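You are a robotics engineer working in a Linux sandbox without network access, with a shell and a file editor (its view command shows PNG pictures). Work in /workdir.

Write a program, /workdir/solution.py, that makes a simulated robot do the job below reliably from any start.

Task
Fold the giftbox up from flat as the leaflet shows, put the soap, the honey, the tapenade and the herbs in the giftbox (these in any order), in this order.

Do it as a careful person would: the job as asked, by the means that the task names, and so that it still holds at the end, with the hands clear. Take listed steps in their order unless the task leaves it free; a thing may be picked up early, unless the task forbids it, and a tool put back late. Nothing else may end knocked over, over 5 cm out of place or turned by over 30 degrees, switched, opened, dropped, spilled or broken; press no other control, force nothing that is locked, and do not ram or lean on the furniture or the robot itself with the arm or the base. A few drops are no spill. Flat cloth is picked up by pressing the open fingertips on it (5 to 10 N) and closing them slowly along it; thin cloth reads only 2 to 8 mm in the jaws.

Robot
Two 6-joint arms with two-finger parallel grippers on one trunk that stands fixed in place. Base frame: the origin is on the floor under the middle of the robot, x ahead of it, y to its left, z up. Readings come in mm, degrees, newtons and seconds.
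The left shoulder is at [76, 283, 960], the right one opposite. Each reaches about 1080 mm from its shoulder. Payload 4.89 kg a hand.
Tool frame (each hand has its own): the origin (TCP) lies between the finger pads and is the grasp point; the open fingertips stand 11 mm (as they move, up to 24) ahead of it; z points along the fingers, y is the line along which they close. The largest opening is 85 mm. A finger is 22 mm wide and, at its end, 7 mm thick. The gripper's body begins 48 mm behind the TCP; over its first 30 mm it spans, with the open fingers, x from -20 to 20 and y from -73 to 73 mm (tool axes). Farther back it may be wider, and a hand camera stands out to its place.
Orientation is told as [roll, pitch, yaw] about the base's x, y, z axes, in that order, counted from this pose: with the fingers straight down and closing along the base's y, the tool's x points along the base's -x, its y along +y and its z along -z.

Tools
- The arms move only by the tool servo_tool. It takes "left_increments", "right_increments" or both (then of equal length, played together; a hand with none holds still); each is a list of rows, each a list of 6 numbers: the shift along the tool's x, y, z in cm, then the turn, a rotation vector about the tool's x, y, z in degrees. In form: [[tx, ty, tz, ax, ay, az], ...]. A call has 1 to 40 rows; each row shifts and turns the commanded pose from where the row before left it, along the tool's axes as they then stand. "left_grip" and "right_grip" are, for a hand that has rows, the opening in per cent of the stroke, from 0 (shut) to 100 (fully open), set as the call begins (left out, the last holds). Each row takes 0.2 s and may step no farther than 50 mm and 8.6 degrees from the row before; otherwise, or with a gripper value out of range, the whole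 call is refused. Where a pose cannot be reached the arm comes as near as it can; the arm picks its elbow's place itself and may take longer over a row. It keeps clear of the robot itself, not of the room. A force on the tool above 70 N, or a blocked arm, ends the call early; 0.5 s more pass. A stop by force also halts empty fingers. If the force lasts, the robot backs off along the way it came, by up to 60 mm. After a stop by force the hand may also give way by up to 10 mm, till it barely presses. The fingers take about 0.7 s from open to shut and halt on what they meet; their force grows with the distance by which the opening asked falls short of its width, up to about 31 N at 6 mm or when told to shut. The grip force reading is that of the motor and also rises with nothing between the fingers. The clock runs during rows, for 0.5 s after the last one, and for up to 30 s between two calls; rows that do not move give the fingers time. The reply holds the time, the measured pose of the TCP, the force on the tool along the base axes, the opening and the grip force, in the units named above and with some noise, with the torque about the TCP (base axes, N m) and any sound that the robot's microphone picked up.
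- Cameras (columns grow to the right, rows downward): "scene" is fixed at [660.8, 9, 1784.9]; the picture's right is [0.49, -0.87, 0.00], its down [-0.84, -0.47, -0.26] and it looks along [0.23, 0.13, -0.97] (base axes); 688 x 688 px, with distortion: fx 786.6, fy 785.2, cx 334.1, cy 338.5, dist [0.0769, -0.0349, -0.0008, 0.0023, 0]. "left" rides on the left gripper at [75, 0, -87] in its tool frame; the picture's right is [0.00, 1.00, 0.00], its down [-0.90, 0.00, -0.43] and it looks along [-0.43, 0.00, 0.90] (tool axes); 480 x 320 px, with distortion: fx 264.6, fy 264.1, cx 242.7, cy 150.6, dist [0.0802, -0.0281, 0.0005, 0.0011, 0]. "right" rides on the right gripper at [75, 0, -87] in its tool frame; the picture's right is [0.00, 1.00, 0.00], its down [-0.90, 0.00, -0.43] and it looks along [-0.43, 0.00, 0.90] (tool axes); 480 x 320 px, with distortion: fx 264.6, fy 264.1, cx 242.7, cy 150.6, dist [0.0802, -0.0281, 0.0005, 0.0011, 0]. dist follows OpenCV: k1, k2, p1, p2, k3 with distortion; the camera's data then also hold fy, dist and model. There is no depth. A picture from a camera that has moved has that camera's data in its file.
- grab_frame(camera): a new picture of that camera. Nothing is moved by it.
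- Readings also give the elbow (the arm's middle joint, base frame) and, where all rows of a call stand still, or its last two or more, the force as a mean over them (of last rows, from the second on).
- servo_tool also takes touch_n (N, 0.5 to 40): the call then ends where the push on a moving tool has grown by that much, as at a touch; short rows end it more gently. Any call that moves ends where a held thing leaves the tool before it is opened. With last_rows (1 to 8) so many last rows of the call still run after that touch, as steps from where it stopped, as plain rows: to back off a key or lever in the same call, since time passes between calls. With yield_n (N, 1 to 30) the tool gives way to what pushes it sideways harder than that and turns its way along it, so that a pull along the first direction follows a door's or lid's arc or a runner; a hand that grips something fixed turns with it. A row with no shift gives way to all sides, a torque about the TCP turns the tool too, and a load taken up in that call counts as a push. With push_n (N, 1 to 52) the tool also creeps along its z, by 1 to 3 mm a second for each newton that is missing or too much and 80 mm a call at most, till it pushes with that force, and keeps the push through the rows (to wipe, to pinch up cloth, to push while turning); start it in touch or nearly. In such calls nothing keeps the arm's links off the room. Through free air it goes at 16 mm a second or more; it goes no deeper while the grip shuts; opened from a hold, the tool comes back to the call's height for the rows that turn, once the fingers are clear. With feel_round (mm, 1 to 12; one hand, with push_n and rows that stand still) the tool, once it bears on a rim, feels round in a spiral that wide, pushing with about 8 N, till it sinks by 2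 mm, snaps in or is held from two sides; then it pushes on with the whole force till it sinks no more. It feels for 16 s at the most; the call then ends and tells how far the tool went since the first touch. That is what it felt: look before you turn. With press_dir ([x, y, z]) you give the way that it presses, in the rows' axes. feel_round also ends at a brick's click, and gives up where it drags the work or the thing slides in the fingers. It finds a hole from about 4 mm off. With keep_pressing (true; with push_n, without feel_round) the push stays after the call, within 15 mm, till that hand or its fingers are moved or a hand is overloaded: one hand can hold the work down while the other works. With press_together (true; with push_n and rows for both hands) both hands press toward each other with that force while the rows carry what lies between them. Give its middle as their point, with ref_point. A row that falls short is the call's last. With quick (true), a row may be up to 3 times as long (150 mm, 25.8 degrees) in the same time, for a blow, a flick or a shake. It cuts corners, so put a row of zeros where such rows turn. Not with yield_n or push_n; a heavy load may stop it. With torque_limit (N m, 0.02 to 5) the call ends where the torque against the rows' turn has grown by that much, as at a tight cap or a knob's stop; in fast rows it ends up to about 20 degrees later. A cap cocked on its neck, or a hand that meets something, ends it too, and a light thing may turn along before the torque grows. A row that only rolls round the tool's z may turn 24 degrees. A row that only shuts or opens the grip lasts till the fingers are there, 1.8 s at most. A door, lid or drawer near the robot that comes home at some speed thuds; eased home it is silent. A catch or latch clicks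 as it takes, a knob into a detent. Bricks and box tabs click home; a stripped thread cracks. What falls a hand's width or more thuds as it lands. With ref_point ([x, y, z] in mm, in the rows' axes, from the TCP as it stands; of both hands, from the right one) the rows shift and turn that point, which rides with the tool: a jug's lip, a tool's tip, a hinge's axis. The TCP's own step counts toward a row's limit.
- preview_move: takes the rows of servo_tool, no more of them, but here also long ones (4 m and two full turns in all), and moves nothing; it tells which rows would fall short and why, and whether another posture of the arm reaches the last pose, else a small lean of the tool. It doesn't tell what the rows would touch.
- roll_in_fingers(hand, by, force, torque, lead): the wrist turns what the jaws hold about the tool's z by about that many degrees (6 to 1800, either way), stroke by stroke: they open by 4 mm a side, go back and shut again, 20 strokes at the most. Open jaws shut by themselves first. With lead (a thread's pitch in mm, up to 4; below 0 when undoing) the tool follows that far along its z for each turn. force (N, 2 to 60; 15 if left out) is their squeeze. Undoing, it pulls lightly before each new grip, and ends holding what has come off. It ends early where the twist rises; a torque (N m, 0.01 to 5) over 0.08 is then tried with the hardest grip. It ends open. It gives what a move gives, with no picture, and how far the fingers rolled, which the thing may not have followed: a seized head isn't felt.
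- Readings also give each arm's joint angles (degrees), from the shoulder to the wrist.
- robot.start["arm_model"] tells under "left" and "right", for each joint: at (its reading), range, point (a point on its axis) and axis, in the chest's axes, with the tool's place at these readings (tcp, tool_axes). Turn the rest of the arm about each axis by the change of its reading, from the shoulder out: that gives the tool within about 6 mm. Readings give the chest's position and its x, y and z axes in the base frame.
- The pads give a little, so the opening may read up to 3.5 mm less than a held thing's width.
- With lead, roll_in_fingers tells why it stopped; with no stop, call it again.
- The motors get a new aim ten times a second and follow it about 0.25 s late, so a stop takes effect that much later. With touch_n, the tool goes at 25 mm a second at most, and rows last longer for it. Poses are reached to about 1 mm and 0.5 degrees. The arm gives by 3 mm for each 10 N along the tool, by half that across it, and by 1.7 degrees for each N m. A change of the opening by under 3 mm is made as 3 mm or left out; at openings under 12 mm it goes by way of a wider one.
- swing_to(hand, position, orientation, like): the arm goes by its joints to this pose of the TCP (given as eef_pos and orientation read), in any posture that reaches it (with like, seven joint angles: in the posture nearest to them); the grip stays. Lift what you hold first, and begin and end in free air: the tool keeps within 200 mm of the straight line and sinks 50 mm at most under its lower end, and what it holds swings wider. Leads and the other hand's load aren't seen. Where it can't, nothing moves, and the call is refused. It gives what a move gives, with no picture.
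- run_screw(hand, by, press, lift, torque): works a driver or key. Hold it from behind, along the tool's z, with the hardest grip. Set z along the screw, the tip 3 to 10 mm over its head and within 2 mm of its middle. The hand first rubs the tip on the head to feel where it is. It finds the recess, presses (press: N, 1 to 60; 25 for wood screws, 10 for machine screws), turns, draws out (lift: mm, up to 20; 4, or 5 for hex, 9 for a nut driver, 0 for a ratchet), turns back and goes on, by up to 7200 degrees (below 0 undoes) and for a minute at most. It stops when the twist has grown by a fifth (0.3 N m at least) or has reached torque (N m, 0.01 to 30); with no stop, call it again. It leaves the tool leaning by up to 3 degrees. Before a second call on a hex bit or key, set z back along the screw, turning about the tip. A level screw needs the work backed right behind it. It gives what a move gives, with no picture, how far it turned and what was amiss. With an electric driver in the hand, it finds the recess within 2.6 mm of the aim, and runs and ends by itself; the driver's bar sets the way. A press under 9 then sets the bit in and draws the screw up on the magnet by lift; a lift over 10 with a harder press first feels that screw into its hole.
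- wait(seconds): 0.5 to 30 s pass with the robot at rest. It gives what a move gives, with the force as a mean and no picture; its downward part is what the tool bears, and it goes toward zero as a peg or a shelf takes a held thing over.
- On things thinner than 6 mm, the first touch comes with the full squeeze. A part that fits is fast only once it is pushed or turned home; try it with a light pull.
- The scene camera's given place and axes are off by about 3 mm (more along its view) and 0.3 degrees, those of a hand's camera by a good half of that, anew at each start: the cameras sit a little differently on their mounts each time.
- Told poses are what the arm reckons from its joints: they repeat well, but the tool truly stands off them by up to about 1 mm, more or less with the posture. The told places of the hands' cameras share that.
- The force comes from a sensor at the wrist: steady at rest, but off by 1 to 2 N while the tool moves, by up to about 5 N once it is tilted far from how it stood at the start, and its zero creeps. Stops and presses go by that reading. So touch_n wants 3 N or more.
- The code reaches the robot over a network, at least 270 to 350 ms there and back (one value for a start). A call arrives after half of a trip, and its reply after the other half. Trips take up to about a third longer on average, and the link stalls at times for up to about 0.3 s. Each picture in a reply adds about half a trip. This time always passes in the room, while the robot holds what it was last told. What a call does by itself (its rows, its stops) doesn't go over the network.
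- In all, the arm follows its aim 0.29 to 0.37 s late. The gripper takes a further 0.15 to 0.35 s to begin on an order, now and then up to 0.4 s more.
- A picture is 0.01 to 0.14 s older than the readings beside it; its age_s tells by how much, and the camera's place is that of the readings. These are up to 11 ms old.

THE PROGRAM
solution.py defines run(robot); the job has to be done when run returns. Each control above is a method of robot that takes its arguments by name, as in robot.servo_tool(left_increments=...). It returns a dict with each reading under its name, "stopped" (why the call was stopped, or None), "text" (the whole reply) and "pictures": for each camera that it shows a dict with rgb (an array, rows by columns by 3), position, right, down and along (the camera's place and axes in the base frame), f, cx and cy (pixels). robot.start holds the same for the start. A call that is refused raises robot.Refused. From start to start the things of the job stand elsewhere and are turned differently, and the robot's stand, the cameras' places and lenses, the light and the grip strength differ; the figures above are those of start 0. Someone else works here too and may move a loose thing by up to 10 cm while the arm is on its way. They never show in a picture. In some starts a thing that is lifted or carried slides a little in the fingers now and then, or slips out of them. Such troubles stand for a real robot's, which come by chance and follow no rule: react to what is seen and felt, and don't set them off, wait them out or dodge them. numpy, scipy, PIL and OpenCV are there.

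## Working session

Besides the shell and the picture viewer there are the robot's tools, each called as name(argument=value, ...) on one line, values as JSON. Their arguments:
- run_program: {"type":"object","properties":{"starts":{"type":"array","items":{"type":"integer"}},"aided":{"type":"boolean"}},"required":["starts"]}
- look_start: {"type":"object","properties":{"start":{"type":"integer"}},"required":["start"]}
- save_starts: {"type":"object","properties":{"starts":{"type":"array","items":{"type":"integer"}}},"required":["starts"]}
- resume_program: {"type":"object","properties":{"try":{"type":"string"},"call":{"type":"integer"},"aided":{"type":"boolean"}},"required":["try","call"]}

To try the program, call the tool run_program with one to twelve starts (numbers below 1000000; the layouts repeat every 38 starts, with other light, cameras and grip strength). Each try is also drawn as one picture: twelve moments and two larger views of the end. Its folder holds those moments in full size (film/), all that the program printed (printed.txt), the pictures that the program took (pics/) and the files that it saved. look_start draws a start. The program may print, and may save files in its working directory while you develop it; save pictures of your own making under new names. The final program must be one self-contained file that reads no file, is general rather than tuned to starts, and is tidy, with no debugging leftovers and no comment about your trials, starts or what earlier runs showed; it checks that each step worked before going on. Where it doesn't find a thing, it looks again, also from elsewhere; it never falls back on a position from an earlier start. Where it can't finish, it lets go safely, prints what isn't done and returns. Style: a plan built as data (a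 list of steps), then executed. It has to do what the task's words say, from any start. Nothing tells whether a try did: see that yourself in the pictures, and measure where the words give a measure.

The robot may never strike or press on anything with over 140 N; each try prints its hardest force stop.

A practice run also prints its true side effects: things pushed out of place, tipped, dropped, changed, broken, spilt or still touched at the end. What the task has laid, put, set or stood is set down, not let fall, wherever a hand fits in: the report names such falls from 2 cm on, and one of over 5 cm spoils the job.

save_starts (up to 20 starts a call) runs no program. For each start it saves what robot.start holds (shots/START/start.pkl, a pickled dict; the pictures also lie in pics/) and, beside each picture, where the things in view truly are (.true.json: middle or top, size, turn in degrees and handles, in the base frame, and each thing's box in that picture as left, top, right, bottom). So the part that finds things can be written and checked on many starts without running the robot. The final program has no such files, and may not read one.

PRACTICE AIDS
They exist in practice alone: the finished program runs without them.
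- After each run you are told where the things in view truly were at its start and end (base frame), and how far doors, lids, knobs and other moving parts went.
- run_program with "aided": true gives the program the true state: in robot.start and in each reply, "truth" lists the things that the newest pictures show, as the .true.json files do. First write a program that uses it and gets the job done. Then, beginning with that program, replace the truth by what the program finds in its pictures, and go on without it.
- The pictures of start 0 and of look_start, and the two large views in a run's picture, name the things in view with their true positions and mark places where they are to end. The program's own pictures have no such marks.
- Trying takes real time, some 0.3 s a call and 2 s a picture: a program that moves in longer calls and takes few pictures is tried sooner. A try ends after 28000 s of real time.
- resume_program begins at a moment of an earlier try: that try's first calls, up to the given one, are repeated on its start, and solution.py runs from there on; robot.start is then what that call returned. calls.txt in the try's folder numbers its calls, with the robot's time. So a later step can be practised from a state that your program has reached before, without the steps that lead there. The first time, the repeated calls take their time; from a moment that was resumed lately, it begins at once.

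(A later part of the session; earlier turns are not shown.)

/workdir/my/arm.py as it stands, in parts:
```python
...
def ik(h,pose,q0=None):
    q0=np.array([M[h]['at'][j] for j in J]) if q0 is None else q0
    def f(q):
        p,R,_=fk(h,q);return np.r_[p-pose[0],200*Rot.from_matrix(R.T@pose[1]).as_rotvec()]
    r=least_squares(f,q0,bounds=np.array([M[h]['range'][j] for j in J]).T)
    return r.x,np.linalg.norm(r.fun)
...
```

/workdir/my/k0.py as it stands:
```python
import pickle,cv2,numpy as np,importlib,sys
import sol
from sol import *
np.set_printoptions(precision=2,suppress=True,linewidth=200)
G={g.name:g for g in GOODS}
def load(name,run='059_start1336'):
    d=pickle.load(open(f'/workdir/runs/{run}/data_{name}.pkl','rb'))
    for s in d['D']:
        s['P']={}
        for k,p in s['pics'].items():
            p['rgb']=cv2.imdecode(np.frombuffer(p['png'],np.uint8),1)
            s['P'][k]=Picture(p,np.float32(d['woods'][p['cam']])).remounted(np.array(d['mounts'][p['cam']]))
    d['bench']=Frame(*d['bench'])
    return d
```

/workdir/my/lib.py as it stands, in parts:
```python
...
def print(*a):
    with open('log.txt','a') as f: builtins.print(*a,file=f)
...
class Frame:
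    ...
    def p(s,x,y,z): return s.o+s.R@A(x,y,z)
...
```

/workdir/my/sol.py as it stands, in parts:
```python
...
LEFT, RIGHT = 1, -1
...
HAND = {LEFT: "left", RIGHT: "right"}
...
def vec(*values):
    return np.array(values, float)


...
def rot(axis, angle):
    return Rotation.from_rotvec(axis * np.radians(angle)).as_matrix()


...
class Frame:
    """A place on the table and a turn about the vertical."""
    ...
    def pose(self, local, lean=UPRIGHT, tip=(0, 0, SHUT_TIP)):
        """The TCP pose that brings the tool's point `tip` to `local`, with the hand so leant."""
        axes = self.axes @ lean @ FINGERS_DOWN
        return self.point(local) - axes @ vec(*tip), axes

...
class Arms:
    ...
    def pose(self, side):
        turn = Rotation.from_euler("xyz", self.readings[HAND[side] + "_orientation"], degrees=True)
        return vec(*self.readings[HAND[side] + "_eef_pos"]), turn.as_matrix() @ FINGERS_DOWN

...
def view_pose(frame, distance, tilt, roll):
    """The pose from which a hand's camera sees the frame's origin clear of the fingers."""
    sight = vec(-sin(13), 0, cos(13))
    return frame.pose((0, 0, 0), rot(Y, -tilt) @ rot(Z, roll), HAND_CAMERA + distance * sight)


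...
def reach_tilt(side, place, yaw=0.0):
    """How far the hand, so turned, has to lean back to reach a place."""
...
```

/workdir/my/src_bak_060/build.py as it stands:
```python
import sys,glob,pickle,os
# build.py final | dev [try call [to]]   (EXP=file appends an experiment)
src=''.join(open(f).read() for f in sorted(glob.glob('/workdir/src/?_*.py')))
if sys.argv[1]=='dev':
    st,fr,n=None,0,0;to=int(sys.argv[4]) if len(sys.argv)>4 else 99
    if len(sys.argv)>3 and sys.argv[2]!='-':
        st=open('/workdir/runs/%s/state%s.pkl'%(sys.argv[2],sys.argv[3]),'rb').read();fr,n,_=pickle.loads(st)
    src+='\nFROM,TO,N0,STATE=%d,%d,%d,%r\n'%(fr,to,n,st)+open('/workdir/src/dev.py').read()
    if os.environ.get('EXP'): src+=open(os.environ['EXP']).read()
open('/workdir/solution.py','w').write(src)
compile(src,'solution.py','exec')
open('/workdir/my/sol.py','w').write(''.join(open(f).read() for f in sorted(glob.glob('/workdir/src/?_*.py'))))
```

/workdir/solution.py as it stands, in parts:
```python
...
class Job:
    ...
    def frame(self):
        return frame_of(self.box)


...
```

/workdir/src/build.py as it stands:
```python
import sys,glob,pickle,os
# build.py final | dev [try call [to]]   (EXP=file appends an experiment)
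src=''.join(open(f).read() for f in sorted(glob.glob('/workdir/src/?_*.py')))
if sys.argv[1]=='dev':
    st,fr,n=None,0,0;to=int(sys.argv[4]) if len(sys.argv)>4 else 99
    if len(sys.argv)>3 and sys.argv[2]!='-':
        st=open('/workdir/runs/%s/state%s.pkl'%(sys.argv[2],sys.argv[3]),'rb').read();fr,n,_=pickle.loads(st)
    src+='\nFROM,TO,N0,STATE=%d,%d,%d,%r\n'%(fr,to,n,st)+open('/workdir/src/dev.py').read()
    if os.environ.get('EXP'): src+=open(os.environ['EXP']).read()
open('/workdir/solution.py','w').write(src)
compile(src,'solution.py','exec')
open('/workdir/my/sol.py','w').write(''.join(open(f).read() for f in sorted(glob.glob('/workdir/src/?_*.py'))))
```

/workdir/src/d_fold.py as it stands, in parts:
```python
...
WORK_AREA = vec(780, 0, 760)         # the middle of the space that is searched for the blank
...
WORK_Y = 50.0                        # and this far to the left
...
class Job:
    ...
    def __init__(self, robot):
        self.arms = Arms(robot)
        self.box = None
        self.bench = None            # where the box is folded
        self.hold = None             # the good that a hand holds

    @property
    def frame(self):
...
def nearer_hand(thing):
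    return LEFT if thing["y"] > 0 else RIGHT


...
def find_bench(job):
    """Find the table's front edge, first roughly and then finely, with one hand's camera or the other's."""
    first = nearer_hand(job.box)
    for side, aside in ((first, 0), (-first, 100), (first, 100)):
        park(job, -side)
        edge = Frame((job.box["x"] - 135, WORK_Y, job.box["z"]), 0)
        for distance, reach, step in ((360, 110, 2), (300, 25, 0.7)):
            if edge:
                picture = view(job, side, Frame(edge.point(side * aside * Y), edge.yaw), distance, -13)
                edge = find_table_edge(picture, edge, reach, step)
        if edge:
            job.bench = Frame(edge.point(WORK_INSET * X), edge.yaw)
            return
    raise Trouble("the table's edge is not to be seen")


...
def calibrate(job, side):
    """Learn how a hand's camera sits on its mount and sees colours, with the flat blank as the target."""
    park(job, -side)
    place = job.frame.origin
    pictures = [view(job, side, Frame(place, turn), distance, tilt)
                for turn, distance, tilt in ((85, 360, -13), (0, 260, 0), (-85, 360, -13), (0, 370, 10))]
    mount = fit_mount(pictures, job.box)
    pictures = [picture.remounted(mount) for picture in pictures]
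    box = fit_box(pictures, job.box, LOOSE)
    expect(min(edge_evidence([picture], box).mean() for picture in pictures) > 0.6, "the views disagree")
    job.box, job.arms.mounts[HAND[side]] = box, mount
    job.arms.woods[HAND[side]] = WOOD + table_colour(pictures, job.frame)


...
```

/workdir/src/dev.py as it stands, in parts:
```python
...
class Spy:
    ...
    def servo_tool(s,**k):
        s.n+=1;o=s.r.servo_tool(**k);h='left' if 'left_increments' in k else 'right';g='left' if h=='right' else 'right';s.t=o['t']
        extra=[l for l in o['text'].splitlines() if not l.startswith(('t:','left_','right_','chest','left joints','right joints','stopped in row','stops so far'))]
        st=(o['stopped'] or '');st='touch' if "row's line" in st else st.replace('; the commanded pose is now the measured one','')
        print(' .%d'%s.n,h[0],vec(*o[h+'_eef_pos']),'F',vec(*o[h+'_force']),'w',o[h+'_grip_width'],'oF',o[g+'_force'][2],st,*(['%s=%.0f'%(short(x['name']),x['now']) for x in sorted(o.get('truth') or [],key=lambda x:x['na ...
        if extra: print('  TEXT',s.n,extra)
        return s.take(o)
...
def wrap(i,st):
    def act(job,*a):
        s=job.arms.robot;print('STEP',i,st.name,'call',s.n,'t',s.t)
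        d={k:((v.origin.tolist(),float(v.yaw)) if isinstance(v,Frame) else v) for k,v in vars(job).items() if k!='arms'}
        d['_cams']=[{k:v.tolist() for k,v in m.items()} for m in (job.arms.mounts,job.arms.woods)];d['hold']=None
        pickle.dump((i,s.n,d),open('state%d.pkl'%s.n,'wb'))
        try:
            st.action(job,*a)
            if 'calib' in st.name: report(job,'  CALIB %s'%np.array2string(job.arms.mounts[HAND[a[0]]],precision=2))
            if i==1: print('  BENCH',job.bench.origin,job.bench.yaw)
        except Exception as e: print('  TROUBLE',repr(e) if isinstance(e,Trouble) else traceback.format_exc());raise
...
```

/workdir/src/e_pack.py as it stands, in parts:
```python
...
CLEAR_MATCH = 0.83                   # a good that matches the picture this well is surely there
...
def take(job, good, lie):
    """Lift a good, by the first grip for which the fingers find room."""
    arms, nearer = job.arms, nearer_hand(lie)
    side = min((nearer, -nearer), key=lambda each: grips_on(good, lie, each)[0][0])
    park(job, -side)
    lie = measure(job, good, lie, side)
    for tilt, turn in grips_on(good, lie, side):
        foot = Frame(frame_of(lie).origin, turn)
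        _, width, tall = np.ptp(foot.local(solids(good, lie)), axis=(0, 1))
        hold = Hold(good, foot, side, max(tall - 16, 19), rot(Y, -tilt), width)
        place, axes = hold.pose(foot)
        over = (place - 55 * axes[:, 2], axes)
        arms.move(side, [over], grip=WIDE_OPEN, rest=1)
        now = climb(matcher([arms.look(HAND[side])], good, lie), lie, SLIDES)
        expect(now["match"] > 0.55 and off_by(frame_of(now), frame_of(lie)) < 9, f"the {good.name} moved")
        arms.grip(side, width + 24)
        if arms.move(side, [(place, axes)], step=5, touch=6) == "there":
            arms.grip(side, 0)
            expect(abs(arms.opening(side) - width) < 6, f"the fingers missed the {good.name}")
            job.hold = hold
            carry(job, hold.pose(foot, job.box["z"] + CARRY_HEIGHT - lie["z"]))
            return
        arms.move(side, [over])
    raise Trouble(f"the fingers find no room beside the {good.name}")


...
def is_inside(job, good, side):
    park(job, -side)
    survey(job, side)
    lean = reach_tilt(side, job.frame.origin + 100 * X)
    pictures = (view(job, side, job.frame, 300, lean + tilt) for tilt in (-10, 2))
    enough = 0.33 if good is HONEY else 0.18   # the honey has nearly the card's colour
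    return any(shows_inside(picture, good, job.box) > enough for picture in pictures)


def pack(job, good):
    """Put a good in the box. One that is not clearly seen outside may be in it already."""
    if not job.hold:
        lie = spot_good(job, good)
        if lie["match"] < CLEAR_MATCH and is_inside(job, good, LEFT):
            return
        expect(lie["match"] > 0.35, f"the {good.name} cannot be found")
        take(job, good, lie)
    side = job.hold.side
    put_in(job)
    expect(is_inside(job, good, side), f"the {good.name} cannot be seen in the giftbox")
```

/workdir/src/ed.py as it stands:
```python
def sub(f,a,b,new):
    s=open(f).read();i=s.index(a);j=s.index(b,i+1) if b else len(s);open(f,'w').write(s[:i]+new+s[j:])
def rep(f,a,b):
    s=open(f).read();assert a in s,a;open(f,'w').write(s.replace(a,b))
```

run_program(starts=[1336,1179,1140], aided=true)

```text
start 1336: the program ran to its end; ended at 708 s after 330 calls; force stops 0; side effects: none; picture: runs/062_start1336/film.png
truly, at the start (base frame, mm): giftbox middle [817.0, 30.0, 766.0], turned -80.0 degrees; soap middle [999.0, 174.0, 786.0], turned -73.0 degrees; giftbox inside top [821.0, 31.0, 767.0], turned -80.0 degrees; honey middle [995.0, 284.0, 796.0], turned -88.0 degrees; tapenade middle [986.0, -192.0, 796.0], turned -91.0 degrees; herbs middle [988.0, -82.0, 798.0], turned -91.0 degrees; giftbox left front ear middle [717.0, 129.0, 766.0], turned to 0.0 degrees (shut 90.0, open 0.0); giftbox left inner wall middle [789.0, 189.0, 766.0], turned to 0.0 degrees (shut 90.0, open 0.0); giftbox left wall top middle [793.0, 166.0, 766.0], turned to 0.0 degrees (shut 90.0, open 0.0); giftbox right front ear middle [757.0, -97.0, 766.0], turned to 0.0 degrees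 (shut 90.0, open 0.0); giftbox left outer wall middle [798.0, 142.0, 766.0], turned to 0.0 degrees (shut 90.0, open 0.0); giftbox front wall middle [735.0, 16.0, 766.0], turned to 0.0 degrees (shut 90.0, open 0.0); giftbox right inner wall middle [845.0, -128.0, 766.0], turned to 0.0 degrees (shut 90.0, open 0.0); giftbox right wall top middle [841.0, -105.0, 766.0], turned to 0.0 degrees (shut 90.0, open 0.0); giftbox right outer wall middle [837.0, -81.0, 766.0], turned to 0.0 degrees (shut 90.0, open 0.0); giftbox left back ear middle [878.0, 158.0, 766.0], turned to 0.0 degrees (shut 90.0, open 0.0)
truly, at the end (base frame, mm): giftbox middle [737.0, 50.0, 766.0], turned 91.0 degrees; soap middle [764.0, 79.0, 780.0], turned -90.0 degrees; giftbox inside top [733.0, 49.0, 767.0], turned 91.0 degrees; honey middle [765.0, 6.0, 790.0], turned -86.0 degrees; tapenade middle [709.0, 3.0, 790.0], turned -90.0 degrees; herbs middle [708.0, 83.0, 792.0], turned -90.0 degrees; giftbox right wall top middle [735.0, 138.0, 810.0], turned to 88.5 degrees (shut 90.0, open 0.0); giftbox left wall top middle [739.0, -39.0, 810.0], turned to 88.7 degrees (shut 90.0, open 0.0); giftbox right outer wall middle [735.0, 141.0, 788.0], turned to 89.4 degrees (shut 90.0, open 0.0); giftbox left outer wall middle [739.0, -41.0, 788.0], turned to 89.4 degrees (shut 90.0, open 0.0); giftbox right inner wall middle [735.0, 135.0, 788.0], turned to 90.6 degrees (shut 90.0, open 0.0); giftbox left inner wall middle [739.0, -36.0, 788.0], turned to 90.3 degrees (shut 90.0, open 0.0); giftbox back wall middle [676.0, 48.0, 788.0], turned to 90.4 degrees (shut 90.0, open 0.0)
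truly, parts that move: giftbox left front ear turns from 90 (shut) to 0 (open) degrees: 0 at the start, -13.1 to 158.2 on the way, 89.5 at the end; giftbox left inner wall turns from 90 (shut) to 0 (open) degrees: 0 at the start, 0 to 98.5 on the way, 90.3 at the end; giftbox left wall top turns from 90 (shut) to 0 (open) degrees: 0 at the start, 0 to 103.8 on the way, 88.7 at the end; giftbox right front ear turns from 90 (shut) to 0 (open) degrees: 0 at the start, -13.1 to 156.9 on the way, 89.5 at the end; giftbox left outer wall turns from 90 (shut) to 0 (open) degrees: 0 at the start, 0 to 90.6 on the way, 89.4 at the end; giftbox front wall turns from 90 (shut) to 0 (open) degrees: 0 at the start, 0 to 144.2 on the way, 90.1 at the end; giftbox right inner wall turns from 90 (shut) to 0 (open) degrees: 0 at the start, 0 to 105.5 on the way, 90.6 at the end; giftbox right wall top turns from 90 (shut) to 0 (open) degrees: 0 at the start, 0 to 104.7 on the way, 88.5 at the end

start 1179: the program ran to its end; ended at 752 s after 355 calls; force stops 0; side effects: none; picture: runs/062_start1179/film.png
truly, at the start (base frame, mm): giftbox middle [786.0, 229.0, 766.0], turned 122.0 degrees; soap middle [993.0, 262.0, 786.0], turned -77.0 degrees; giftbox inside top [783.0, 227.0, 767.0], turned 122.0 degrees; honey middle [996.0, 372.0, 796.0], turned -92.0 degrees; tapenade middle [986.0, -92.0, 796.0], turned -91.0 degrees; herbs middle [988.0, 18.0, 798.0], turned -91.0 degrees; giftbox right inner wall middle [700.0, 366.0, 766.0], turned to 0.0 degrees (shut 90.0, open 0.0); giftbox right wall top middle [713.0, 345.0, 766.0], turned to 0.0 degrees (shut 90.0, open 0.0); giftbox right outer wall middle [726.0, 325.0, 766.0], turned to 0.0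 degrees (shut 90.0, open 0.0); giftbox right front ear middle [794.0, 370.0, 766.0], turned to 0.0 degrees (shut 90.0, open 0.0); giftbox right back ear middle [656.0, 283.0, 766.0], turned to 0.0 degrees (shut 90.0, open 0.0); giftbox front wall middle [856.0, 273.0, 766.0], turned to 0.0 degrees (shut 90.0, open 0.0); giftbox back wall middle [716.0, 185.0, 766.0], turned to -0.0 degrees (shut 90.0, open 0.0); giftbox left back ear middle [778.0, 89.0, 766.0], turned to 0.0 degrees (shut 90.0, open 0.0)
truly, at the end (base frame, mm): giftbox middle [737.0, 48.0, 766.0], turned -89.0 degrees; soap middle [761.0, 77.0, 780.0], turned -90.0 degrees; giftbox inside top [741.0, 48.0, 767.0], turned -89.0 degrees; honey middle [763.0, 5.0, 790.0], turned -90.0 degrees; tapenade middle [710.0, 0.0, 790.0], turned -90.0 degrees; herbs middle [709.0, 85.0, 792.0], turned -90.0 degrees; giftbox right wall top middle [739.0, -41.0, 810.0], turned to 88.7 degrees (shut 90.0, open 0.0); giftbox left wall top middle [736.0, 136.0, 810.0], turned to 88.7 degrees (shut 90.0, open 0.0); giftbox right outer wall middle [739.0, -43.0, 788.0], turned to 89.4 degrees (shut 90.0, open 0.0); giftbox left outer wall middle [736.0, 139.0, 788.0], turned to 89.4 degrees (shut 90.0, open 0.0); giftbox right inner wall middle [739.0, -38.0, 788.0], turned to 90.3 degrees (shut 90.0, open 0.0); giftbox left inner wall middle [736.0, 133.0, 788.0], turned to 90.4 degrees (shut 90.0, open 0.0); giftbox front wall middle [676.0, 47.0, 788.0], turned to 90.1 degrees (shut 90.0, open 0.0)
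truly, parts that move: giftbox right inner wall turns from 90 (shut) to 0 (open) degrees: 0 at the start, 0 to 104.5 on the way, 90.3 at the end; giftbox right wall top turns from 90 (shut) to 0 (open) degrees: 0 at the start, 0 to 102.8 on the way, 88.7 at the end; giftbox right outer wall turns from 90 (shut) to 0 (open) degrees: 0 at the start, 0 to 90.6 on the way, 89.4 at the end; giftbox right front ear turns from 90 (shut) to 0 (open) degrees: 0 at the start, -9.7 to 160.3 on the way, 89.5 at the end; giftbox right back ear turns from 90 (shut) to 0 (open) degrees: 0 at the start, -9.3 to 158 on the way, 89.5 at the end; giftbox front wall turns from 90 (shut) to 0 (open) degrees: 0 at the start, 0 to 142.5 on the way, 90.1 at the end; giftbox back wall turns from 90 (shut) to 0 (open) degrees: -0 at the start, -0 to 142.3 on the way, 89.4 at the end; giftbox left back ear turns from 90 (shut) to 0 (open) degrees: 0 at the start, -9.3 to 154.3 on the way, 89.5 at the end

start 1140: the program ran to its end; ended at 701 s after 320 calls; force stops 0; side effects: none; picture: runs/062_start1140/film.png
truly, at the start (base frame, mm): giftbox middle [806.0, 87.0, 766.0], turned -96.0 degrees; soap middle [1000.0, 224.0, 786.0], turned -74.0 degrees; giftbox inside top [810.0, 87.0, 767.0], turned -96.0 degrees; honey middle [998.0, 334.0, 796.0], turned -89.0 degrees; tapenade middle [986.0, -142.0, 796.0], turned -91.0 degrees; herbs middle [988.0, -32.0, 798.0], turned -91.0 degrees; giftbox left front ear middle [737.0, 210.0, 766.0], turned to 0.0 degrees (shut 90.0, open 0.0); giftbox left inner wall middle [823.0, 247.0, 766.0], turned to 0.0 degrees (shut 90.0, open 0.0); giftbox left wall top middle [821.0, 224.0, 766.0], turned to 0.0 degrees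 (shut 90.0, open 0.0); giftbox left outer wall middle [818.0, 199.0, 766.0], turned to 0.0 degrees (shut 90.0, open 0.0); giftbox front wall middle [723.0, 96.0, 766.0], turned to 0.0 degrees (shut 90.0, open 0.0); giftbox right front ear middle [713.0, -19.0, 766.0], turned to 0.0 degrees (shut 90.0, open 0.0); giftbox right inner wall middle [789.0, -73.0, 766.0], turned to 0.0 degrees (shut 90.0, open 0.0); giftbox right wall top middle [792.0, -49.0, 766.0], turned to 0.0 degrees (shut 90.0, open 0.0); giftbox left back ear middle [899.0, 193.0, 766.0], turned to 0.0 degrees (shut 90.0, open 0.0); giftbox right outer wall middle [794.0, -25.0, 766.0], turned to 0.0 degrees (shut 90.0, open 0.0)
truly, at the end (base frame, mm): giftbox middle [737.0, 49.0, 766.0], turned 89.0 degrees; soap middle [763.0, 76.0, 780.0], turned -91.0 degrees; giftbox inside top [733.0, 49.0, 767.0], turned 89.0 degrees; honey middle [761.0, 5.0, 790.0], turned -85.0 degrees; tapenade middle [707.0, 4.0, 790.0], turned -91.0 degrees; herbs middle [710.0, 85.0, 792.0], turned -92.0 degrees; giftbox left wall top middle [736.0, -40.0, 810.0], turned to 88.7 degrees (shut 90.0, open 0.0); giftbox right wall top middle [738.0, 138.0, 810.0], turned to 88.5 degrees (shut 90.0, open 0.0); giftbox left outer wall middle [736.0, -42.0, 788.0], turned to 89.4 degrees (shut 90.0, open 0.0); giftbox left inner wall middle [736.0, -37.0, 788.0], turned to 90.3 degrees (shut 90.0, open 0.0); giftbox right outer wall middle [738.0, 140.0, 788.0], turned to 89.4 degrees (shut 90.0, open 0.0); giftbox right inner wall middle [738.0, 135.0, 788.0], turned to 90.6 degrees (shut 90.0, open 0.0); giftbox back wall middle [676.0, 50.0, 788.0], turned to 90.3 degrees (shut 90.0, open 0.0)
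truly, parts that move: giftbox left front ear turns from 90 (shut) to 0 (open) degrees: 0 at the start, -10.1 to 158 on the way, 89.5 at the end; giftbox left inner wall turns from 90 (shut) to 0 (open) degrees: 0 at the start, 0 to 105.8 on the way, 90.3 at the end; giftbox left wall top turns from 90 (shut) to 0 (open) degrees: 0 at the start, 0 to 103.9 on the way, 88.7 at the end; giftbox left outer wall turns from 90 (shut) to 0 (open) degrees: 0 at the start, 0 to 90.6 on the way, 89.4 at the end; giftbox front wall turns from 90 (shut) to 0 (open) degrees: 0 at the start, 0 to 142.6 on the way, 89.7 at the end; giftbox right front ear turns from 90 (shut) to 0 (open) degrees: 0 at the start, -10.1 to 155.4 on the way, 89.5 at the end; giftbox right inner wall turns from 90 (shut) to 0 (open) degrees: 0 at the start, 0 to 106.6 on the way, 90.6 at the end; giftbox right wall top turns from 90 (shut) to 0 (open) degrees: 0 at the start, 0 to 103.5 on the way, 88.5 at the end
```

```bash
cd /workdir; for r in runs/062*; do echo $r; grep "FIT3\|FIT2\|TROUBLE\|TEXT\|INSIDE\|done" $r/log.txt | cut -c1-130 | uniq -c | head -40; done
```

```text
runs/062_start1140
      1   TEXT 29 ['right hand out of reach, approached as far as the arm can: row 11 (row 11: joint 3 at its end (1 is at the shoulder); 
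      1   TEXT 177 ['heard: click, click']
      1   TEXT 205 ['heard: click, click']
      1   FIT2 soap [999.2 225.2 772.1] yaw 16 tip 0 m 0.98 ERR [-0.8  1.2 -0.9] 16.0 0
      1   INSIDE 1.00 0.27 0.00 0.00
      1   FIT2 honey [997.5 335.3 771.6] yaw 0 tip 0 m 0.95 ERR [-0.5  1.3 -1.4] 1.0 0
      1   INSIDE 1.00 1.00 0.00 0.01
      1   FIT2 tapenade [ 986.  -141.3  771.1] yaw 0 tip 0 m 0.98 ERR [-0.   0.7 -1.9] -1.0 0
      1   INSIDE 1.00 1.00 1.00 0.01
      1   FIT2 herbs [987.9 -31.3 771.6] yaw 0 tip 0 m 0.95 ERR [-0.1  0.7 -1.4] -1.0 0
      1   INSIDE 1.00 1.00 1.00 1.00
      1 The job is done.
runs/062_start1179
      1   TEXT 206 ['heard: click, click']
      1   TEXT 239 ['heard: click, click']
      1   FIT2 soap [993.5 261.8 772.8] yaw 14 tip 0 m 0.99 ERR [ 0.5 -0.2 -0.2] 13.0 0
      1   INSIDE 1.00 0.12 0.00 0.00
      1   FIT2 honey [995.8 372.1 774.3] yaw 0 tip 0 m 0.96 ERR [-0.2  0.1  1.3] -2.0 0
      1   INSIDE 1.00 1.00 0.00 0.03
      1   FIT2 tapenade [986.1 -92.2 771.3] yaw 0 tip 0 m 0.97 ERR [ 0.1 -0.2 -1.7] -1.0 0
      1   INSIDE 1.00 1.00 1.00 0.01
      1   FIT2 herbs [988.2  18.1 773.3] yaw 0 tip 0 m 0.94 ERR [0.2 0.1 0.3] -1.0 0
      1   INSIDE 1.00 1.00 1.00 1.00
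      1 The job is done.
runs/062_start1336
      1   TEXT 187 ['heard: click, click']
      1   TEXT 215 ['heard: click, click']
      1   FIT2 soap [999.  173.  772.6] yaw 18 tip 0 m 0.98 ERR [ 0.  -1.  -0.4] 17.0 0
      1   INSIDE 1.00 0.04 0.00 0.00
      1   FIT2 honey [995.9 283.5 773.1] yaw 0 tip 0 m 0.95 ERR [ 0.9 -0.5  0.1] 2.0 0
      1   INSIDE 1.00 1.00 0.00 0.02
      1   FIT2 tapenade [ 986.5 -192.7  772.1] yaw 0 tip 0 m 0.97 ERR [ 0.5 -0.7 -0.9] -1.0 0
      1   INSIDE 1.00 1.00 1.00 0.01
      1   FIT2 herbs [988.3 -82.1 772.6] yaw 0 tip 0 m 0.95 ERR [ 0.3 -0.1 -0.4] -1.0 0
      1   INSIDE 1.00 1.00 1.00 0.99
      1 The job is done.
```

```bash
cd /workdir; grep -h BENCH runs/0[3456]*/log.txt | tr -d '[]' | awk '{print int($2)}' | sort -n | uniq -c | awk '{printf "%s(%s) ",$2,$1}'; echo; grep -B3 -A1 "TEXT 29" runs/062_start1140/log.txt | cut -c1-220; cd my; cat > k8.py <<'EOF'
import arm
from k0 import *
for h in('left','right'):
  for x,y in ((625,50),(680,50),(700,70),(700,30),(740,50)):
    out=[];q=None
    for turn,d,t in ((85,360,-13),(0,260,0),(-85,360,-13),(0,370,10),(85,360,-7),(0,300,0),(-85,360,-7)):
        q,e=arm.ik(h,view_pose(Frame((x,y,765),turn),d,t,0),q);out.append('e%2.0f el%3.0f'%(e,q[2]))
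    print(h,x,y,' | '.join(out))
EOF
python3 k8.py
```

```text
627(3) 628(2) 629(3) 630(1) 631(2) 633(1) 677(6) 678(1) 679(6) 680(4) 681(5) 682(1) 
STEP 4 calibrate the right camera call 27 t 45.6
 .28 l [ 579.9  399.9 1000.1] F [-0.1  0.3 -0.6] w 85.3 oF -0.9 
 .29 r [ 696.2  105.8 1022.3] F [ 1.  -0.2  0.1] w 85.3 oF -0.2 
  TEXT 29 ['right hand out of reach, approached as far as the arm can: row 11 (row 11: joint 3 at its end (1 is at the shoulder); short by 11.0 mm and 2.0 degrees)']
 .31 r [712.9  63.  931.7] F [-0.1  0.5 -0.6] w 85.3 oF -0.5 
left 625 50 e 0 el 86 | e 0 el 83 | e 0 el 60 | e 0 el 93 | e 0 el 82 | e 0 el 81 | e 0 el 68
left 680 50 e 0 el 77 | e 0 el 72 | e 0 el 48 | e 0 el 85 | e 0 el 72 | e 0 el 71 | e 0 el 57
left 700 70 e 0 el 74 | e 0 el 71 | e 0 el 46 | e 0 el 84 | e 0 el 70 | e 0 el 69 | e 0 el 56
left 700 30 e 0 el 71 | e 0 el 66 | e 0 el 38 | e 0 el 79 | e 0 el 66 | e 0 el 64 | e 0 el 50
left 740 50 e 0 el 64 | e 0 el 59 | e 0 el 28 | e 0 el 75 | e 0 el 59 | e 0 el 58 | e 0 el 42
right 625 50 e 0 el 39 | e 0 el 70 | e 0 el 78 | e 0 el 80 | e 0 el 52 | e 0 el 68 | e 0 el 71
right 680 50 e 0 el 17 | e 0 el 59 | e 0 el 67 | e 0 el 72 | e 0 el 38 | e 0 el 57 | e 0 el 60
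right 700 70 e11 el  2 | e 0 el 50 | e 0 el 61 | e 0 el 66 | e 0 el 24 | e 0 el 49 | e 0 el 53
right 700 30 e 0 el 16 | e 0 el 57 | e 0 el 65 | e 0 el 72 | e 0 el 37 | e 0 el 56 | e 0 el 59
right 740 50 e20 el  2 | e 0 el 43 | e 0 el 54 | e 0 el 61 | e 0 el  6 | e 0 el 41 | e 0 el 46
```

```bash
cd /workdir/my; cat > k9.py <<'EOF'
import arm,json
from k0 import *
B=[]
for i in range(38):
    t=json.load(open(f'../shots/{i}/pics/000_scene.true.json'))['things'];B+=[x['centre'][:2] for x in t if x['name']=='giftbox']
B=np.array(B);print(B.min(0),B.max(0),sorted(map(tuple,B.astype(int).tolist()),key=lambda p:-np.hypot(p[0]-60,420-abs(p[1])))[:6])
for x in (660,690,720,750,780,820,860,900):
    out=[]
    for y in (0,-50):
      for f in (lambda x:np.clip((x-690)/6,0,22),lambda x:np.clip((x-660)/6,0,32)):
        lean=f(x)
        for aside,t in((-75,14),(75,-6)):
            q,e=arm.ik('left',view_pose(Frame((x,y+aside,765),0),370,lean+t,0));out.append('e%2.0f el%3.0f'%(e,q[2]))
        out.append('|')
    print(x,' '.join(out))
EOF
python3 k9.py; grep -B3 -A3 "TEXT 6 " ../runs/043_start31/log.txt | cut -c1-150
```

```text
[697. -43.] [819. 229.] [(817, 31), (813, -43), (794, 12), (804, 48), (778, 1), (787, 31)]
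660 e 0 el 78 e 0 el 62 | e 0 el 78 e 0 el 62 | e 0 el 70 e 0 el 55 | e 0 el 70 e 0 el 55 |
690 e 0 el 73 e 0 el 55 | e 0 el 81 e 0 el 66 | e 0 el 65 e 0 el 48 | e 0 el 73 e 0 el 60 |
720 e 0 el 77 e 0 el 59 | e 0 el 84 e 0 el 70 | e 0 el 69 e 0 el 53 | e 0 el 77 e 0 el 64 |
750 e 0 el 80 e 0 el 64 | e 0 el 87 e 0 el 74 | e 0 el 72 e 0 el 57 | e 0 el 80 e 0 el 68 |
780 e 0 el 83 e 0 el 68 | e 0 el 90 e 0 el 78 | e 0 el 75 e 0 el 62 | e 0 el 82 e 0 el 72 |
820 e 0 el 87 e 0 el 74 | e 0 el 92 e 0 el 83 | e 0 el 79 e 0 el 68 | e 0 el 85 e 0 el 77 |
860 e 0 el 81 e 0 el 66 | e 0 el 92 e 0 el 85 | e 0 el 73 e 0 el 60 | e 0 el 84 e 0 el 80 |
900 e 0 el 75 e 0 el 57 | e 0 el 86 e 0 el 78 | e 0 el 67 e 0 el 50 | e 0 el 79 e 0 el 72 |
 .4 r [ 735.8 -114.5 1022.9] F [-0.4 -0.1  1.1] w 85.3 oF 0.5 
  SURVEYr q1.00 [815.  -42.  762.9] -5.4  ERR [ 2.   1.  -2.1] 0.6 
 .6 r [ 733.5   46.6 1020.7] F [ 0.8  0.5 -0.4] w 85.3 oF 0.5 
  TEXT 6 ['right hand out of reach, approached as far as the arm can: row 4 (row 4: joint 3 at its end (1 is at the shoulder); short by 4.0 mm and 1.0
 .8 r [701.2  47.7 960.8] F [ 1.4  0.5 -0.1] w 85.3 oF 0.6 
  BENCH [681.5  50.2 762.9] -1.0499999999999916
STEP 1 slide the giftbox to the edge call 9 t 12.5
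```

```bash
cd /workdir/src && python3 - <<'EOF'
from ed import *
f='d_fold.py'
rep(f,'((85, 360, -13), (0, 260, 0), (-85, 360, -13), (0, 370, 10))','((85, 360, -5), (0, 260, 0), (-85, 360, -5), (0, 370, 10))')
rep(f,'''    first = nearer_hand(job.box)
    for side, aside in ((first, 0), (-first, 100), (first, 100)):''','''    for side, aside in ((LEFT, 0), (RIGHT, 100), (LEFT, 100)):''')
rep(f,'edge = Frame((job.box["x"] - 135, WORK_Y','edge = Frame((min(job.box["x"], WORK_AREA[0]) - 135, WORK_Y')
rep(f,'''        self.hold = None             # the good that a hand holds
''','''        self.hold = None             # the good that a hand holds
        self.lifted = set()          # the goods that a hand has held
''')
f='e_pack.py'
rep(f,'''            job.hold = hold
''','''            job.hold = hold
            job.lifted.add(good)
''')
rep(f,'if lie["match"] < CLEAR_MATCH and is_inside','if good in job.lifted and lie["match"] < CLEAR_MATCH and is_inside')
rep(f,'One that is not clearly seen outside may be in it already.','One that was lost and is not clearly seen outside may be in it already.')
rep('dev.py',"d['hold']=None","d['hold']=None;d['lifted']=set()")
rep('dev.py',"        if extra: print","""        q=np.delete(o[h+'_joint angles'],2);m=np.minimum(q-[-170,-95,2,-66,-170,-175],[170,112,164,273,170,175]-q)
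        if m.min()<38: print('  JOINT',s.n,h[0],m.argmin()+1,q[m.argmin()])
        if extra: print""")
EOF
python3 build.py dev; cd ..; python3 - <<'EOF'
import re,glob
for f in sorted(glob.glob('runs/04[2345]*/log.txt'))+sorted(glob.glob('runs/03[08]*/log.txt')):
    s=open(f).read();b=re.search(r'BENCH \[ *([\d.]+)',s);a=re.search(r'SURVEY. q[\d.]+ \[ *([\d.]+)',s)
    if b: print('%.0f/%.0f'%(float(a[1]),min(float(a[1]),780)-135-(float(b[1])-34)),end=' ')
EOF
```

```text
780/-1 776/-3 758/28 756/26 713/-18 790/1 776/-8 763/30 809/2 776/41 815/-2 718/-10 748/-30 786/-3 757/24 774/-8 760/-18 742/12 752/20 813/2 784/-1 720/-9 778/-4 795/-2 817/-0 779/-2 797/-2 706/-24 720/-9 778/-4 
```

run_program(starts=[31,14], aided=true)

```text
start 31: the program ran to its end; ended at 764 s after 353 calls; force stops 0; side effects: none; picture: runs/063_start31/film.png
truly, at the start (base frame, mm): giftbox middle [813.0, -43.0, 766.0], turned 84.0 degrees; soap middle [996.0, 160.0, 786.0], turned -69.0 degrees; giftbox inside top [809.0, -42.0, 767.0], turned 84.0 degrees; honey middle [984.0, 269.0, 796.0], turned -84.0 degrees; tapenade middle [986.0, -192.0, 796.0], turned -91.0 degrees; herbs middle [988.0, -82.0, 798.0], turned -91.0 degrees; giftbox left back ear middle [721.0, -149.0, 766.0], turned to 0.0 degrees (shut 90.0, open 0.0); giftbox left inner wall middle [797.0, -203.0, 766.0], turned to 0.0 degrees (shut 90.0, open 0.0); giftbox left wall top middle [800.0, -179.0, 766.0], turned to 0.0 degrees (shut 90.0, open 0.0); giftbox left outer wall middle [802.0, -155.0, 766.0], turned to 0.0 degrees (shut 90.0, open 0.0); giftbox left front ear middle [883.0, -165.0, 766.0], turned to 0.0 degrees (shut 90.0, open 0.0); giftbox back wall middle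 [730.0, -35.0, 766.0], turned to -0.0 degrees (shut 90.0, open 0.0); giftbox right back ear middle [743.0, 79.0, 766.0], turned to 0.0 degrees (shut 90.0, open 0.0); giftbox front wall middle [896.0, -51.0, 766.0], turned to 0.0 degrees (shut 90.0, open 0.0); gift tray middle [987.0, -132.0, 771.0], turned -91.0 degrees; giftbox right inner wall middle [828.0, 118.0, 766.0], turned to 0.0 degrees (shut 90.0, open 0.0)
truly, at the end (base frame, mm): giftbox middle [741.0, 46.0, 766.0], turned -92.0 degrees; soap middle [768.0, 73.0, 780.0], turned -92.0 degrees; giftbox inside top [745.0, 45.0, 767.0], turned -92.0 degrees; honey middle [766.0, 1.0, 790.0], turned -84.0 degrees; tapenade middle [712.0, 2.0, 790.0], turned -93.0 degrees; herbs middle [716.0, 81.0, 792.0], turned -94.0 degrees; giftbox right wall top middle [738.0, -43.0, 810.0], turned to 88.6 degrees (shut 90.0, open 0.0); giftbox left wall top middle [743.0, 134.0, 810.0], turned to 88.5 degrees (shut 90.0, open 0.0); giftbox right outer wall middle [738.0, -45.0, 788.0], turned to 89.4 degrees (shut 90.0, open 0.0); giftbox right inner wall middle [739.0, -40.0, 788.0], turned to 90.4 degrees (shut 90.0, open 0.0); giftbox left outer wall middle [743.0, 137.0, 788.0], turned to 89.4 degrees (shut 90.0, open 0.0); giftbox left inner wall middle [743.0, 131.0, 788.0], turned to 90.6 degrees (shut 90.0, open 0.0); giftbox front wall middle [680.0, 47.0, 788.0], turned to 90.1 degrees (shut 90.0, open 0.0)
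truly, parts that move: giftbox left back ear turns from 90 (shut) to 0 (open) degrees: 0 at the start, -13.4 to 154.8 on the way, 89.5 at the end; giftbox left inner wall turns from 90 (shut) to 0 (open) degrees: 0 at the start, 0 to 106.5 on the way, 90.6 at the end; giftbox left wall top turns from 90 (shut) to 0 (open) degrees: 0 at the start, 0 to 103.6 on the way, 88.5 at the end; giftbox left outer wall turns from 90 (shut) to 0 (open) degrees: 0 at the start, 0 to 90.1 on the way, 89.4 at the end; giftbox left front ear turns from 90 (shut) to 0 (open) degrees: 0 at the start, -13.8 to 157.9 on the way, 89.5 at the end; giftbox back wall turns from 90 (shut) to 0 (open) degrees: -0 at the start, -0 to 144.3 on the way, 90 at the end; giftbox right back ear turns from 90 (shut) to 0 (open) degrees: 0 at the start, -13.4 to 157.8 on the way, 89.5 at the end; giftbox front wall turns from 90 (shut) to 0 (open) degrees: 0 at the start, 0 to 144.5 on the way, 90.1 at the end

start 14: the program ran to its end; ended at 688 s after 318 calls; force stops 0; side effects: none; picture: runs/063_start14/film.png
truly, at the start (base frame, mm): giftbox middle [796.0, 95.0, 766.0], turned -98.0 degrees; soap middle [993.0, 158.0, 786.0], turned -76.0 degrees; giftbox inside top [800.0, 94.0, 767.0], turned -98.0 degrees; honey middle [995.0, 268.0, 796.0], turned -91.0 degrees; tapenade middle [986.0, -192.0, 796.0], turned -91.0 degrees; herbs middle [988.0, -82.0, 798.0], turned -91.0 degrees; giftbox left front ear middle [731.0, 219.0, 766.0], turned to 0.0 degrees (shut 90.0, open 0.0); giftbox front wall middle [714.0, 106.0, 766.0], turned to 0.0 degrees (shut 90.0, open 0.0); giftbox left wall top middle [815.0, 231.0, 766.0], turned to 0.0 degrees (shut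 90.0, open 0.0); giftbox left inner wall middle [818.0, 254.0, 766.0], turned to 0.0 degrees (shut 90.0, open 0.0); giftbox left outer wall middle [812.0, 207.0, 766.0], turned to 0.0 degrees (shut 90.0, open 0.0); giftbox right front ear middle [700.0, -8.0, 766.0], turned to 0.0 degrees (shut 90.0, open 0.0); giftbox right inner wall middle [775.0, -65.0, 766.0], turned to 0.0 degrees (shut 90.0, open 0.0); giftbox right wall top middle [778.0, -41.0, 766.0], turned to 0.0 degrees (shut 90.0, open 0.0)
truly, at the end (base frame, mm): giftbox middle [741.0, 49.0, 766.0], turned 89.0 degrees; soap middle [765.0, 76.0, 780.0], turned -92.0 degrees; giftbox inside top [737.0, 49.0, 767.0], turned 89.0 degrees; honey middle [763.0, 4.0, 790.0], turned -91.0 degrees; tapenade middle [713.0, 4.0, 790.0], turned -91.0 degrees; herbs middle [713.0, 86.0, 792.0], turned -92.0 degrees; giftbox left wall top middle [739.0, -40.0, 810.0], turned to 88.7 degrees (shut 90.0, open 0.0); giftbox right wall top middle [742.0, 138.0, 810.0], turned to 88.7 degrees (shut 90.0, open 0.0); giftbox left outer wall middle [739.0, -42.0, 788.0], turned to 89.4 degrees (shut 90.0, open 0.0); giftbox right outer wall middle [742.0, 140.0, 788.0], turned to 89.4 degrees (shut 90.0, open 0.0); giftbox left inner wall middle [739.0, -37.0, 788.0], turned to 90.3 degrees (shut 90.0, open 0.0); giftbox right inner wall middle [742.0, 135.0, 788.0], turned to 90.4 degrees (shut 90.0, open 0.0); giftbox back wall middle [680.0, 50.0, 788.0], turned to 90.4 degrees (shut 90.0, open 0.0)
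truly, parts that move: giftbox left front ear turns from 90 (shut) to 0 (open) degrees: 0 at the start, -16.6 to 160.1 on the way, 89.5 at the end; giftbox front wall turns from 90 (shut) to 0 (open) degrees: 0 at the start, 0 to 145.5 on the way, 89.4 at the end; giftbox left wall top turns from 90 (shut) to 0 (open) degrees: 0 at the start, 0 to 104.1 on the way, 88.7 at the end; giftbox left inner wall turns from 90 (shut) to 0 (open) degrees: 0 at the start, 0 to 107.1 on the way, 90.3 at the end; giftbox left outer wall turns from 90 (shut) to 0 (open) degrees: 0 at the start, 0 to 90.6 on the way, 89.4 at the end; giftbox right front ear turns from 90 (shut) to 0 (open) degrees: 0 at the start, -16.6 to 154.8 on the way, 89.5 at the end; giftbox right inner wall turns from 90 (shut) to 0 (open) degrees: 0 at the start, 0 to 105.4 on the way, 90.4 at the end; giftbox right wall top turns from 90 (shut) to 0 (open) degrees: 0 at the start, 0 to 103.6 on the way, 88.7 at the end
```

```bash
cd /workdir; for r in runs/063*; do echo $r; grep "JOINT\|STEP\|CALIB\|BENCH\|TROUBLE\|TEXT\|done" $r/log.txt | awk '/^STEP/{s=$2;next}{print s,$0}' | cut -c1-130 | uniq -c | head -40; done
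```

```text
runs/063_start14
      1 1   BENCH [680.5  49.5 764.2] -0.7999999999999912
      1 3   CALIB [ 0.09 -1.22  0.65  0.04 -0.01  0.  ] [689.6  63.  764. ] -0.3  ERR [-0.4  1.  -1. ] 0.7 
      1 4   JOINT 29 r 3 36.3
      1 4   CALIB [ 0.7  -2.81  2.77  0.24 -0.04  0.01] [689.3  63.  764. ] -0.6  ERR [-0.7  1.  -1. ] 0.4 
      1 10   JOINT 122 r 4 240.3
      1 10   JOINT 123 r 4 237.6
      1 10   JOINT 125 r 3 127.9
      1 11   JOINT 139 l 4 252.7
      1 11   JOINT 140 l 4 248.8
      1 11   JOINT 141 l 3 126.5
      1 11   JOINT 142 l 3 137.8
      1 13   TEXT 175 ['heard: click, click']
      1 15   TEXT 203 ['heard: click, click']
      1 17   JOINT 219 l 3 38.1
      1 17   JOINT 223 l 3 35.9
      1 17   JOINT 225 l 3 36.0
      1 17   JOINT 226 l 3 29.3
      1 17   JOINT 227 l 3 29.2
      1 17   JOINT 228 l 3 26.0
      1 17   JOINT 240 l 3 32.0
      1 18   JOINT 244 l 3 36.7
      1 18   JOINT 248 l 3 33.6
      1 18   JOINT 250 l 3 33.7
      1 18   JOINT 251 l 3 30.5
      1 18   JOINT 252 l 3 30.6
      1 18   JOINT 253 l 3 26.4
      1 18   JOINT 265 l 3 31.8
      1 19   JOINT 270 r 3 36.5
      1 19   JOINT 274 r 3 33.0
      1 19   JOINT 276 r 3 33.1
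      1 19   JOINT 277 r 3 29.3
      1 19   JOINT 278 r 3 28.7
      1 19   JOINT 279 r 3 23.5
      1 19   JOINT 291 r 3 19.5
      1 20   JOINT 299 r 3 37.3
      1 20   JOINT 301 r 3 37.3
      1 20   JOINT 302 r 3 28.9
      1 20   JOINT 303 r 3 29.0
      1 20   JOINT 304 r 3 25.4
      1 20   JOINT 316 r 3 19.0
runs/063_start31
      1 1   BENCH [679.2  49.3 763. ] -1.1999999999999915
      1 3   CALIB [-0.17  1.    1.57  0.04  0.26  0.01] [679.9  45.8 765. ] -1.6  ERR [0.9 0.8 0. ] 0.4 
      1 4   CALIB [ 0.52 -0.1  -3.21  0.05  0.    0.01] [679.2  46.7 765. ] -1.6  ERR [0.2 1.7 0. ] 0.4 
      1 10   JOINT 135 r 4 240.2
      1 10   JOINT 136 r 4 237.6
      1 10   JOINT 138 r 3 128.3
      1 11   JOINT 152 l 4 253.7
      1 11   JOINT 153 l 4 249.6
      1 11   JOINT 154 l 3 126.4
      1 11   JOINT 155 l 3 138.1
      1 13   TEXT 194 ['heard: click, click']
      1 15   TEXT 224 ['heard: click, click']
      1 17   JOINT 240 l 3 39.5
      1 17   JOINT 244 l 3 35.8
      1 17   JOINT 246 l 3 35.8
      1 17   JOINT 247 l 3 29.1
      1 17   JOINT 248 l 3 29.2
      1 17   JOINT 249 l 3 25.7
      1 17   JOINT 261 l 3 29.8
      1 18   JOINT 265 l 3 36.4
      1 18   JOINT 269 l 3 32.1
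      1 18   JOINT 271 l 3 32.2
      1 18   JOINT 272 l 3 30.9
      1 18   JOINT 273 l 3 31.0
      1 18   JOINT 274 l 3 25.9
      1 18   JOINT 286 l 3 30.3
      1 19   JOINT 291 r 3 37.4
      1 19   JOINT 295 r 3 35.0
      1 19   JOINT 297 r 3 35.0
      1 19   JOINT 298 r 3 31.1
      1 19   JOINT 299 r 3 31.2
      1 19   JOINT 300 r 3 26.8
      1 19   JOINT 312 r 3 21.2
      1 20   JOINT 320 r 3 36.9
      1 20   TROUBLE Trouble('the herbs moved')
      1 20   JOINT 334 r 3 37.1
      1 20   JOINT 336 r 3 37.1
      1 20   JOINT 337 r 3 28.2
      1 20   JOINT 338 r 3 28.2
      1 20   JOINT 339 r 3 24.4
```

```bash
cd /workdir; grep -B8 -A12 "herbs moved')" runs/063_start31/log.txt | grep "FIT\|TROUB" | cut -c1-120; tail -1 runs/063_start31/log.txt; tail -1 runs/063_start14/log.txt; cd my; cat > k9.py <<'EOF'
import arm,json
from k0 import *
for more in (100,120):
  for side in (1,-1):
    w=[]
    for x in range(660,861,20):
        for y in (-50,0,50,100,150):
            p=vec(x,y,765);t=reach_tilt(side,p+more*X)
            q,e=arm.ik(HAND[side],view_pose(Frame(p,0),300,t-10,0));w.append((round(q[2]),round(e),x,y,t))
    print(more,side,sorted(w)[:4])
for side in (1,-1):
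    w=[]
    for x in range(660,861,20):
        for y in (-50,0,50,100,150):
            p=vec(x,y,765);lean=rot(Y,-reach_tilt(side,p))@rot(X,-side*25)
            q,e=arm.ik(HAND[side],Frame(p,0).pose((-40,side*270,220),lean));w.append((round(q[2]),round(e),x,y))
    print('watch',side,sorted(w)[:3])
for end in (1,-1):
  for x,yaw in ((680,-1),(628,-1),(615,-5),(615,4)):
    f,lean,tip=Frame((x,50,765),yaw),rot(Y,-62)@rot(Z,-end*90),(-11,end*7,12);q=None;o=[]
    for s in (.3,.6): q,e=arm.ik(HAND[end],f.pose((-97,end*162,90),rot(Y,-62*s)@rot(Z,-end*90*s),tip),q)
    for spot in ((-97,end*162,90),(-82,end*162,-10),(-51,end*98,70),(-89,end*152,135)):
        q,e=arm.ik(HAND[end],f.pose(spot,lean,tip),q);o.append('%s e%.0f'%(q.round().astype(int),e))
    print(end,x,yaw,*o)
EOF
python3 k9.py
```

```text
  FIT1 herbs [989.6 -80.8 771. ] yaw 0 tip 0 m 0.98 ERR [ 1.6  1.2 -2. ] -1.0 0
  FIT2 herbs [988.2 -81.2 773. ] yaw 0 tip 0 m 0.97 ERR [ 0.2  0.8 -0. ] -1.0 0
  TROUBLE Trouble('the herbs moved')
  FIT1 herbs [980.7 -51.2 771. ] yaw 0 tip 0 m 0.98 ERR [ 1.7  1.8 -2. ] -3.0 0
  FIT2 herbs [979.7 -51.6 773. ] yaw 0 tip 0 m 0.96 ERR [ 0.7  1.4 -0. ] -3.0 0
The job is done.
The job is done.
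100 1 [(9, 0, 720, -50, 0), (12, 0, 780, 50, 1), (13, 0, 800, 100, 1), (15, 0, 760, 0, 2)]
100 -1 [(9, 0, 720, 50, 0), (12, 0, 660, 150, 2), (12, 0, 780, -50, 1), (15, 0, 680, 100, 0)]
120 1 [(24, 0, 700, -50, 0), (26, 0, 760, 50, 1), (27, 0, 780, 100, 1), (28, 0, 740, 0, 2)]
120 -1 [(24, 0, 700, 50, 0), (26, 0, 760, -50, 1), (27, 0, 660, 100, 0), (28, 0, 740, 0, 2)]
watch 1 [(58, 0, 860, 150), (60, 0, 860, 100), (61, 0, 860, 50)]
watch -1 [(61, 0, 860, -50), (64, 0, 860, 0), (66, 0, 840, -50)]
1 680 -1 [ 10  43 138 243  98 -86] e0 [ 10  61 130 253  98 -86] e0 [ 18  47 126 234 105 -82] e0 [ 12  34 138 233 100 -85] e0
1 628 -1 [ 12  44 145 250 100 -85] e0 [ 12  64 136 261 100 -85] e0 [ 21  46 133 239 108 -80] e0 [ 14  33 145 239 101 -84] e0
1 615 -5 [  8  44 147 253  93 -89] e0 [  8  65 138 264  92 -89] e0 [ 18  47 135 243 102 -84] e0 [ 10  33 147 242  94 -88] e0
1 615 4 [ 20  43 146 249 111 -78] e0 [ 18  64 137 261 110 -79] e0 [ 26  46 133 237 116 -75] e0 [ 21  33 145 237 112 -78] e0
-1 680 -1 [ 27  43 129 231 115 -76] e0 [ 26  60 122 240 114 -76] e0 [ 32  49 115 222 118 -73] e0 [ 28  36 128 222 115 -75] e0
-1 628 -1 [ 31  42 134 234 118 -74] e0 [ 30  60 127 245 117 -74] e0 [ 35  47 121 225 121 -71] e0 [ 32  34 133 225 119 -73] e0
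-1 615 -5 [ 36  42 134 231 126 -68] e0 [ 35  60 127 242 124 -69] e0 [ 39  47 121 222 128 -66] e0 [ 37  34 133 222 126 -67] e0
-1 615 4 [ 27  42 137 239 110 -79] e0 [ 26  61 129 250 109 -79] e0 [ 33  47 124 230 115 -76] e0 [ 28  34 136 230 111 -78] e0
```

```bash
cd /workdir/src && python3 - <<'EOF'
from ed import *
rep('e_pack.py','job.frame.origin + 100 * X','job.frame.origin + 120 * X')
EOF
python3 build.py final; python3 -W ignore ../my/i4.py 2>/dev/null; rm -rf ../runs/06[23]*/pics; grep -n "truth\|open(\|pickle\|print" ../solution.py; md5sum ../solution.py
```

```text
unused def run
unused def __init__
unused def __init__
unused def __init__
unused def __init__
undefined set()
1342 lines; longest 117
0.0 -2000.0 -2000.0 -2120.0
{'match': 0.0} 0.0 0.0 None
1328:            print(f"Trouble when trying to {step.name}: {trouble}.")
1342:    print("Not done: " + "; ".join(step.name for step in undone) + "." if undone else "The job is done.")
b8d2b4771e376ae11bdf37c0877f85aa  ../solution.py
```

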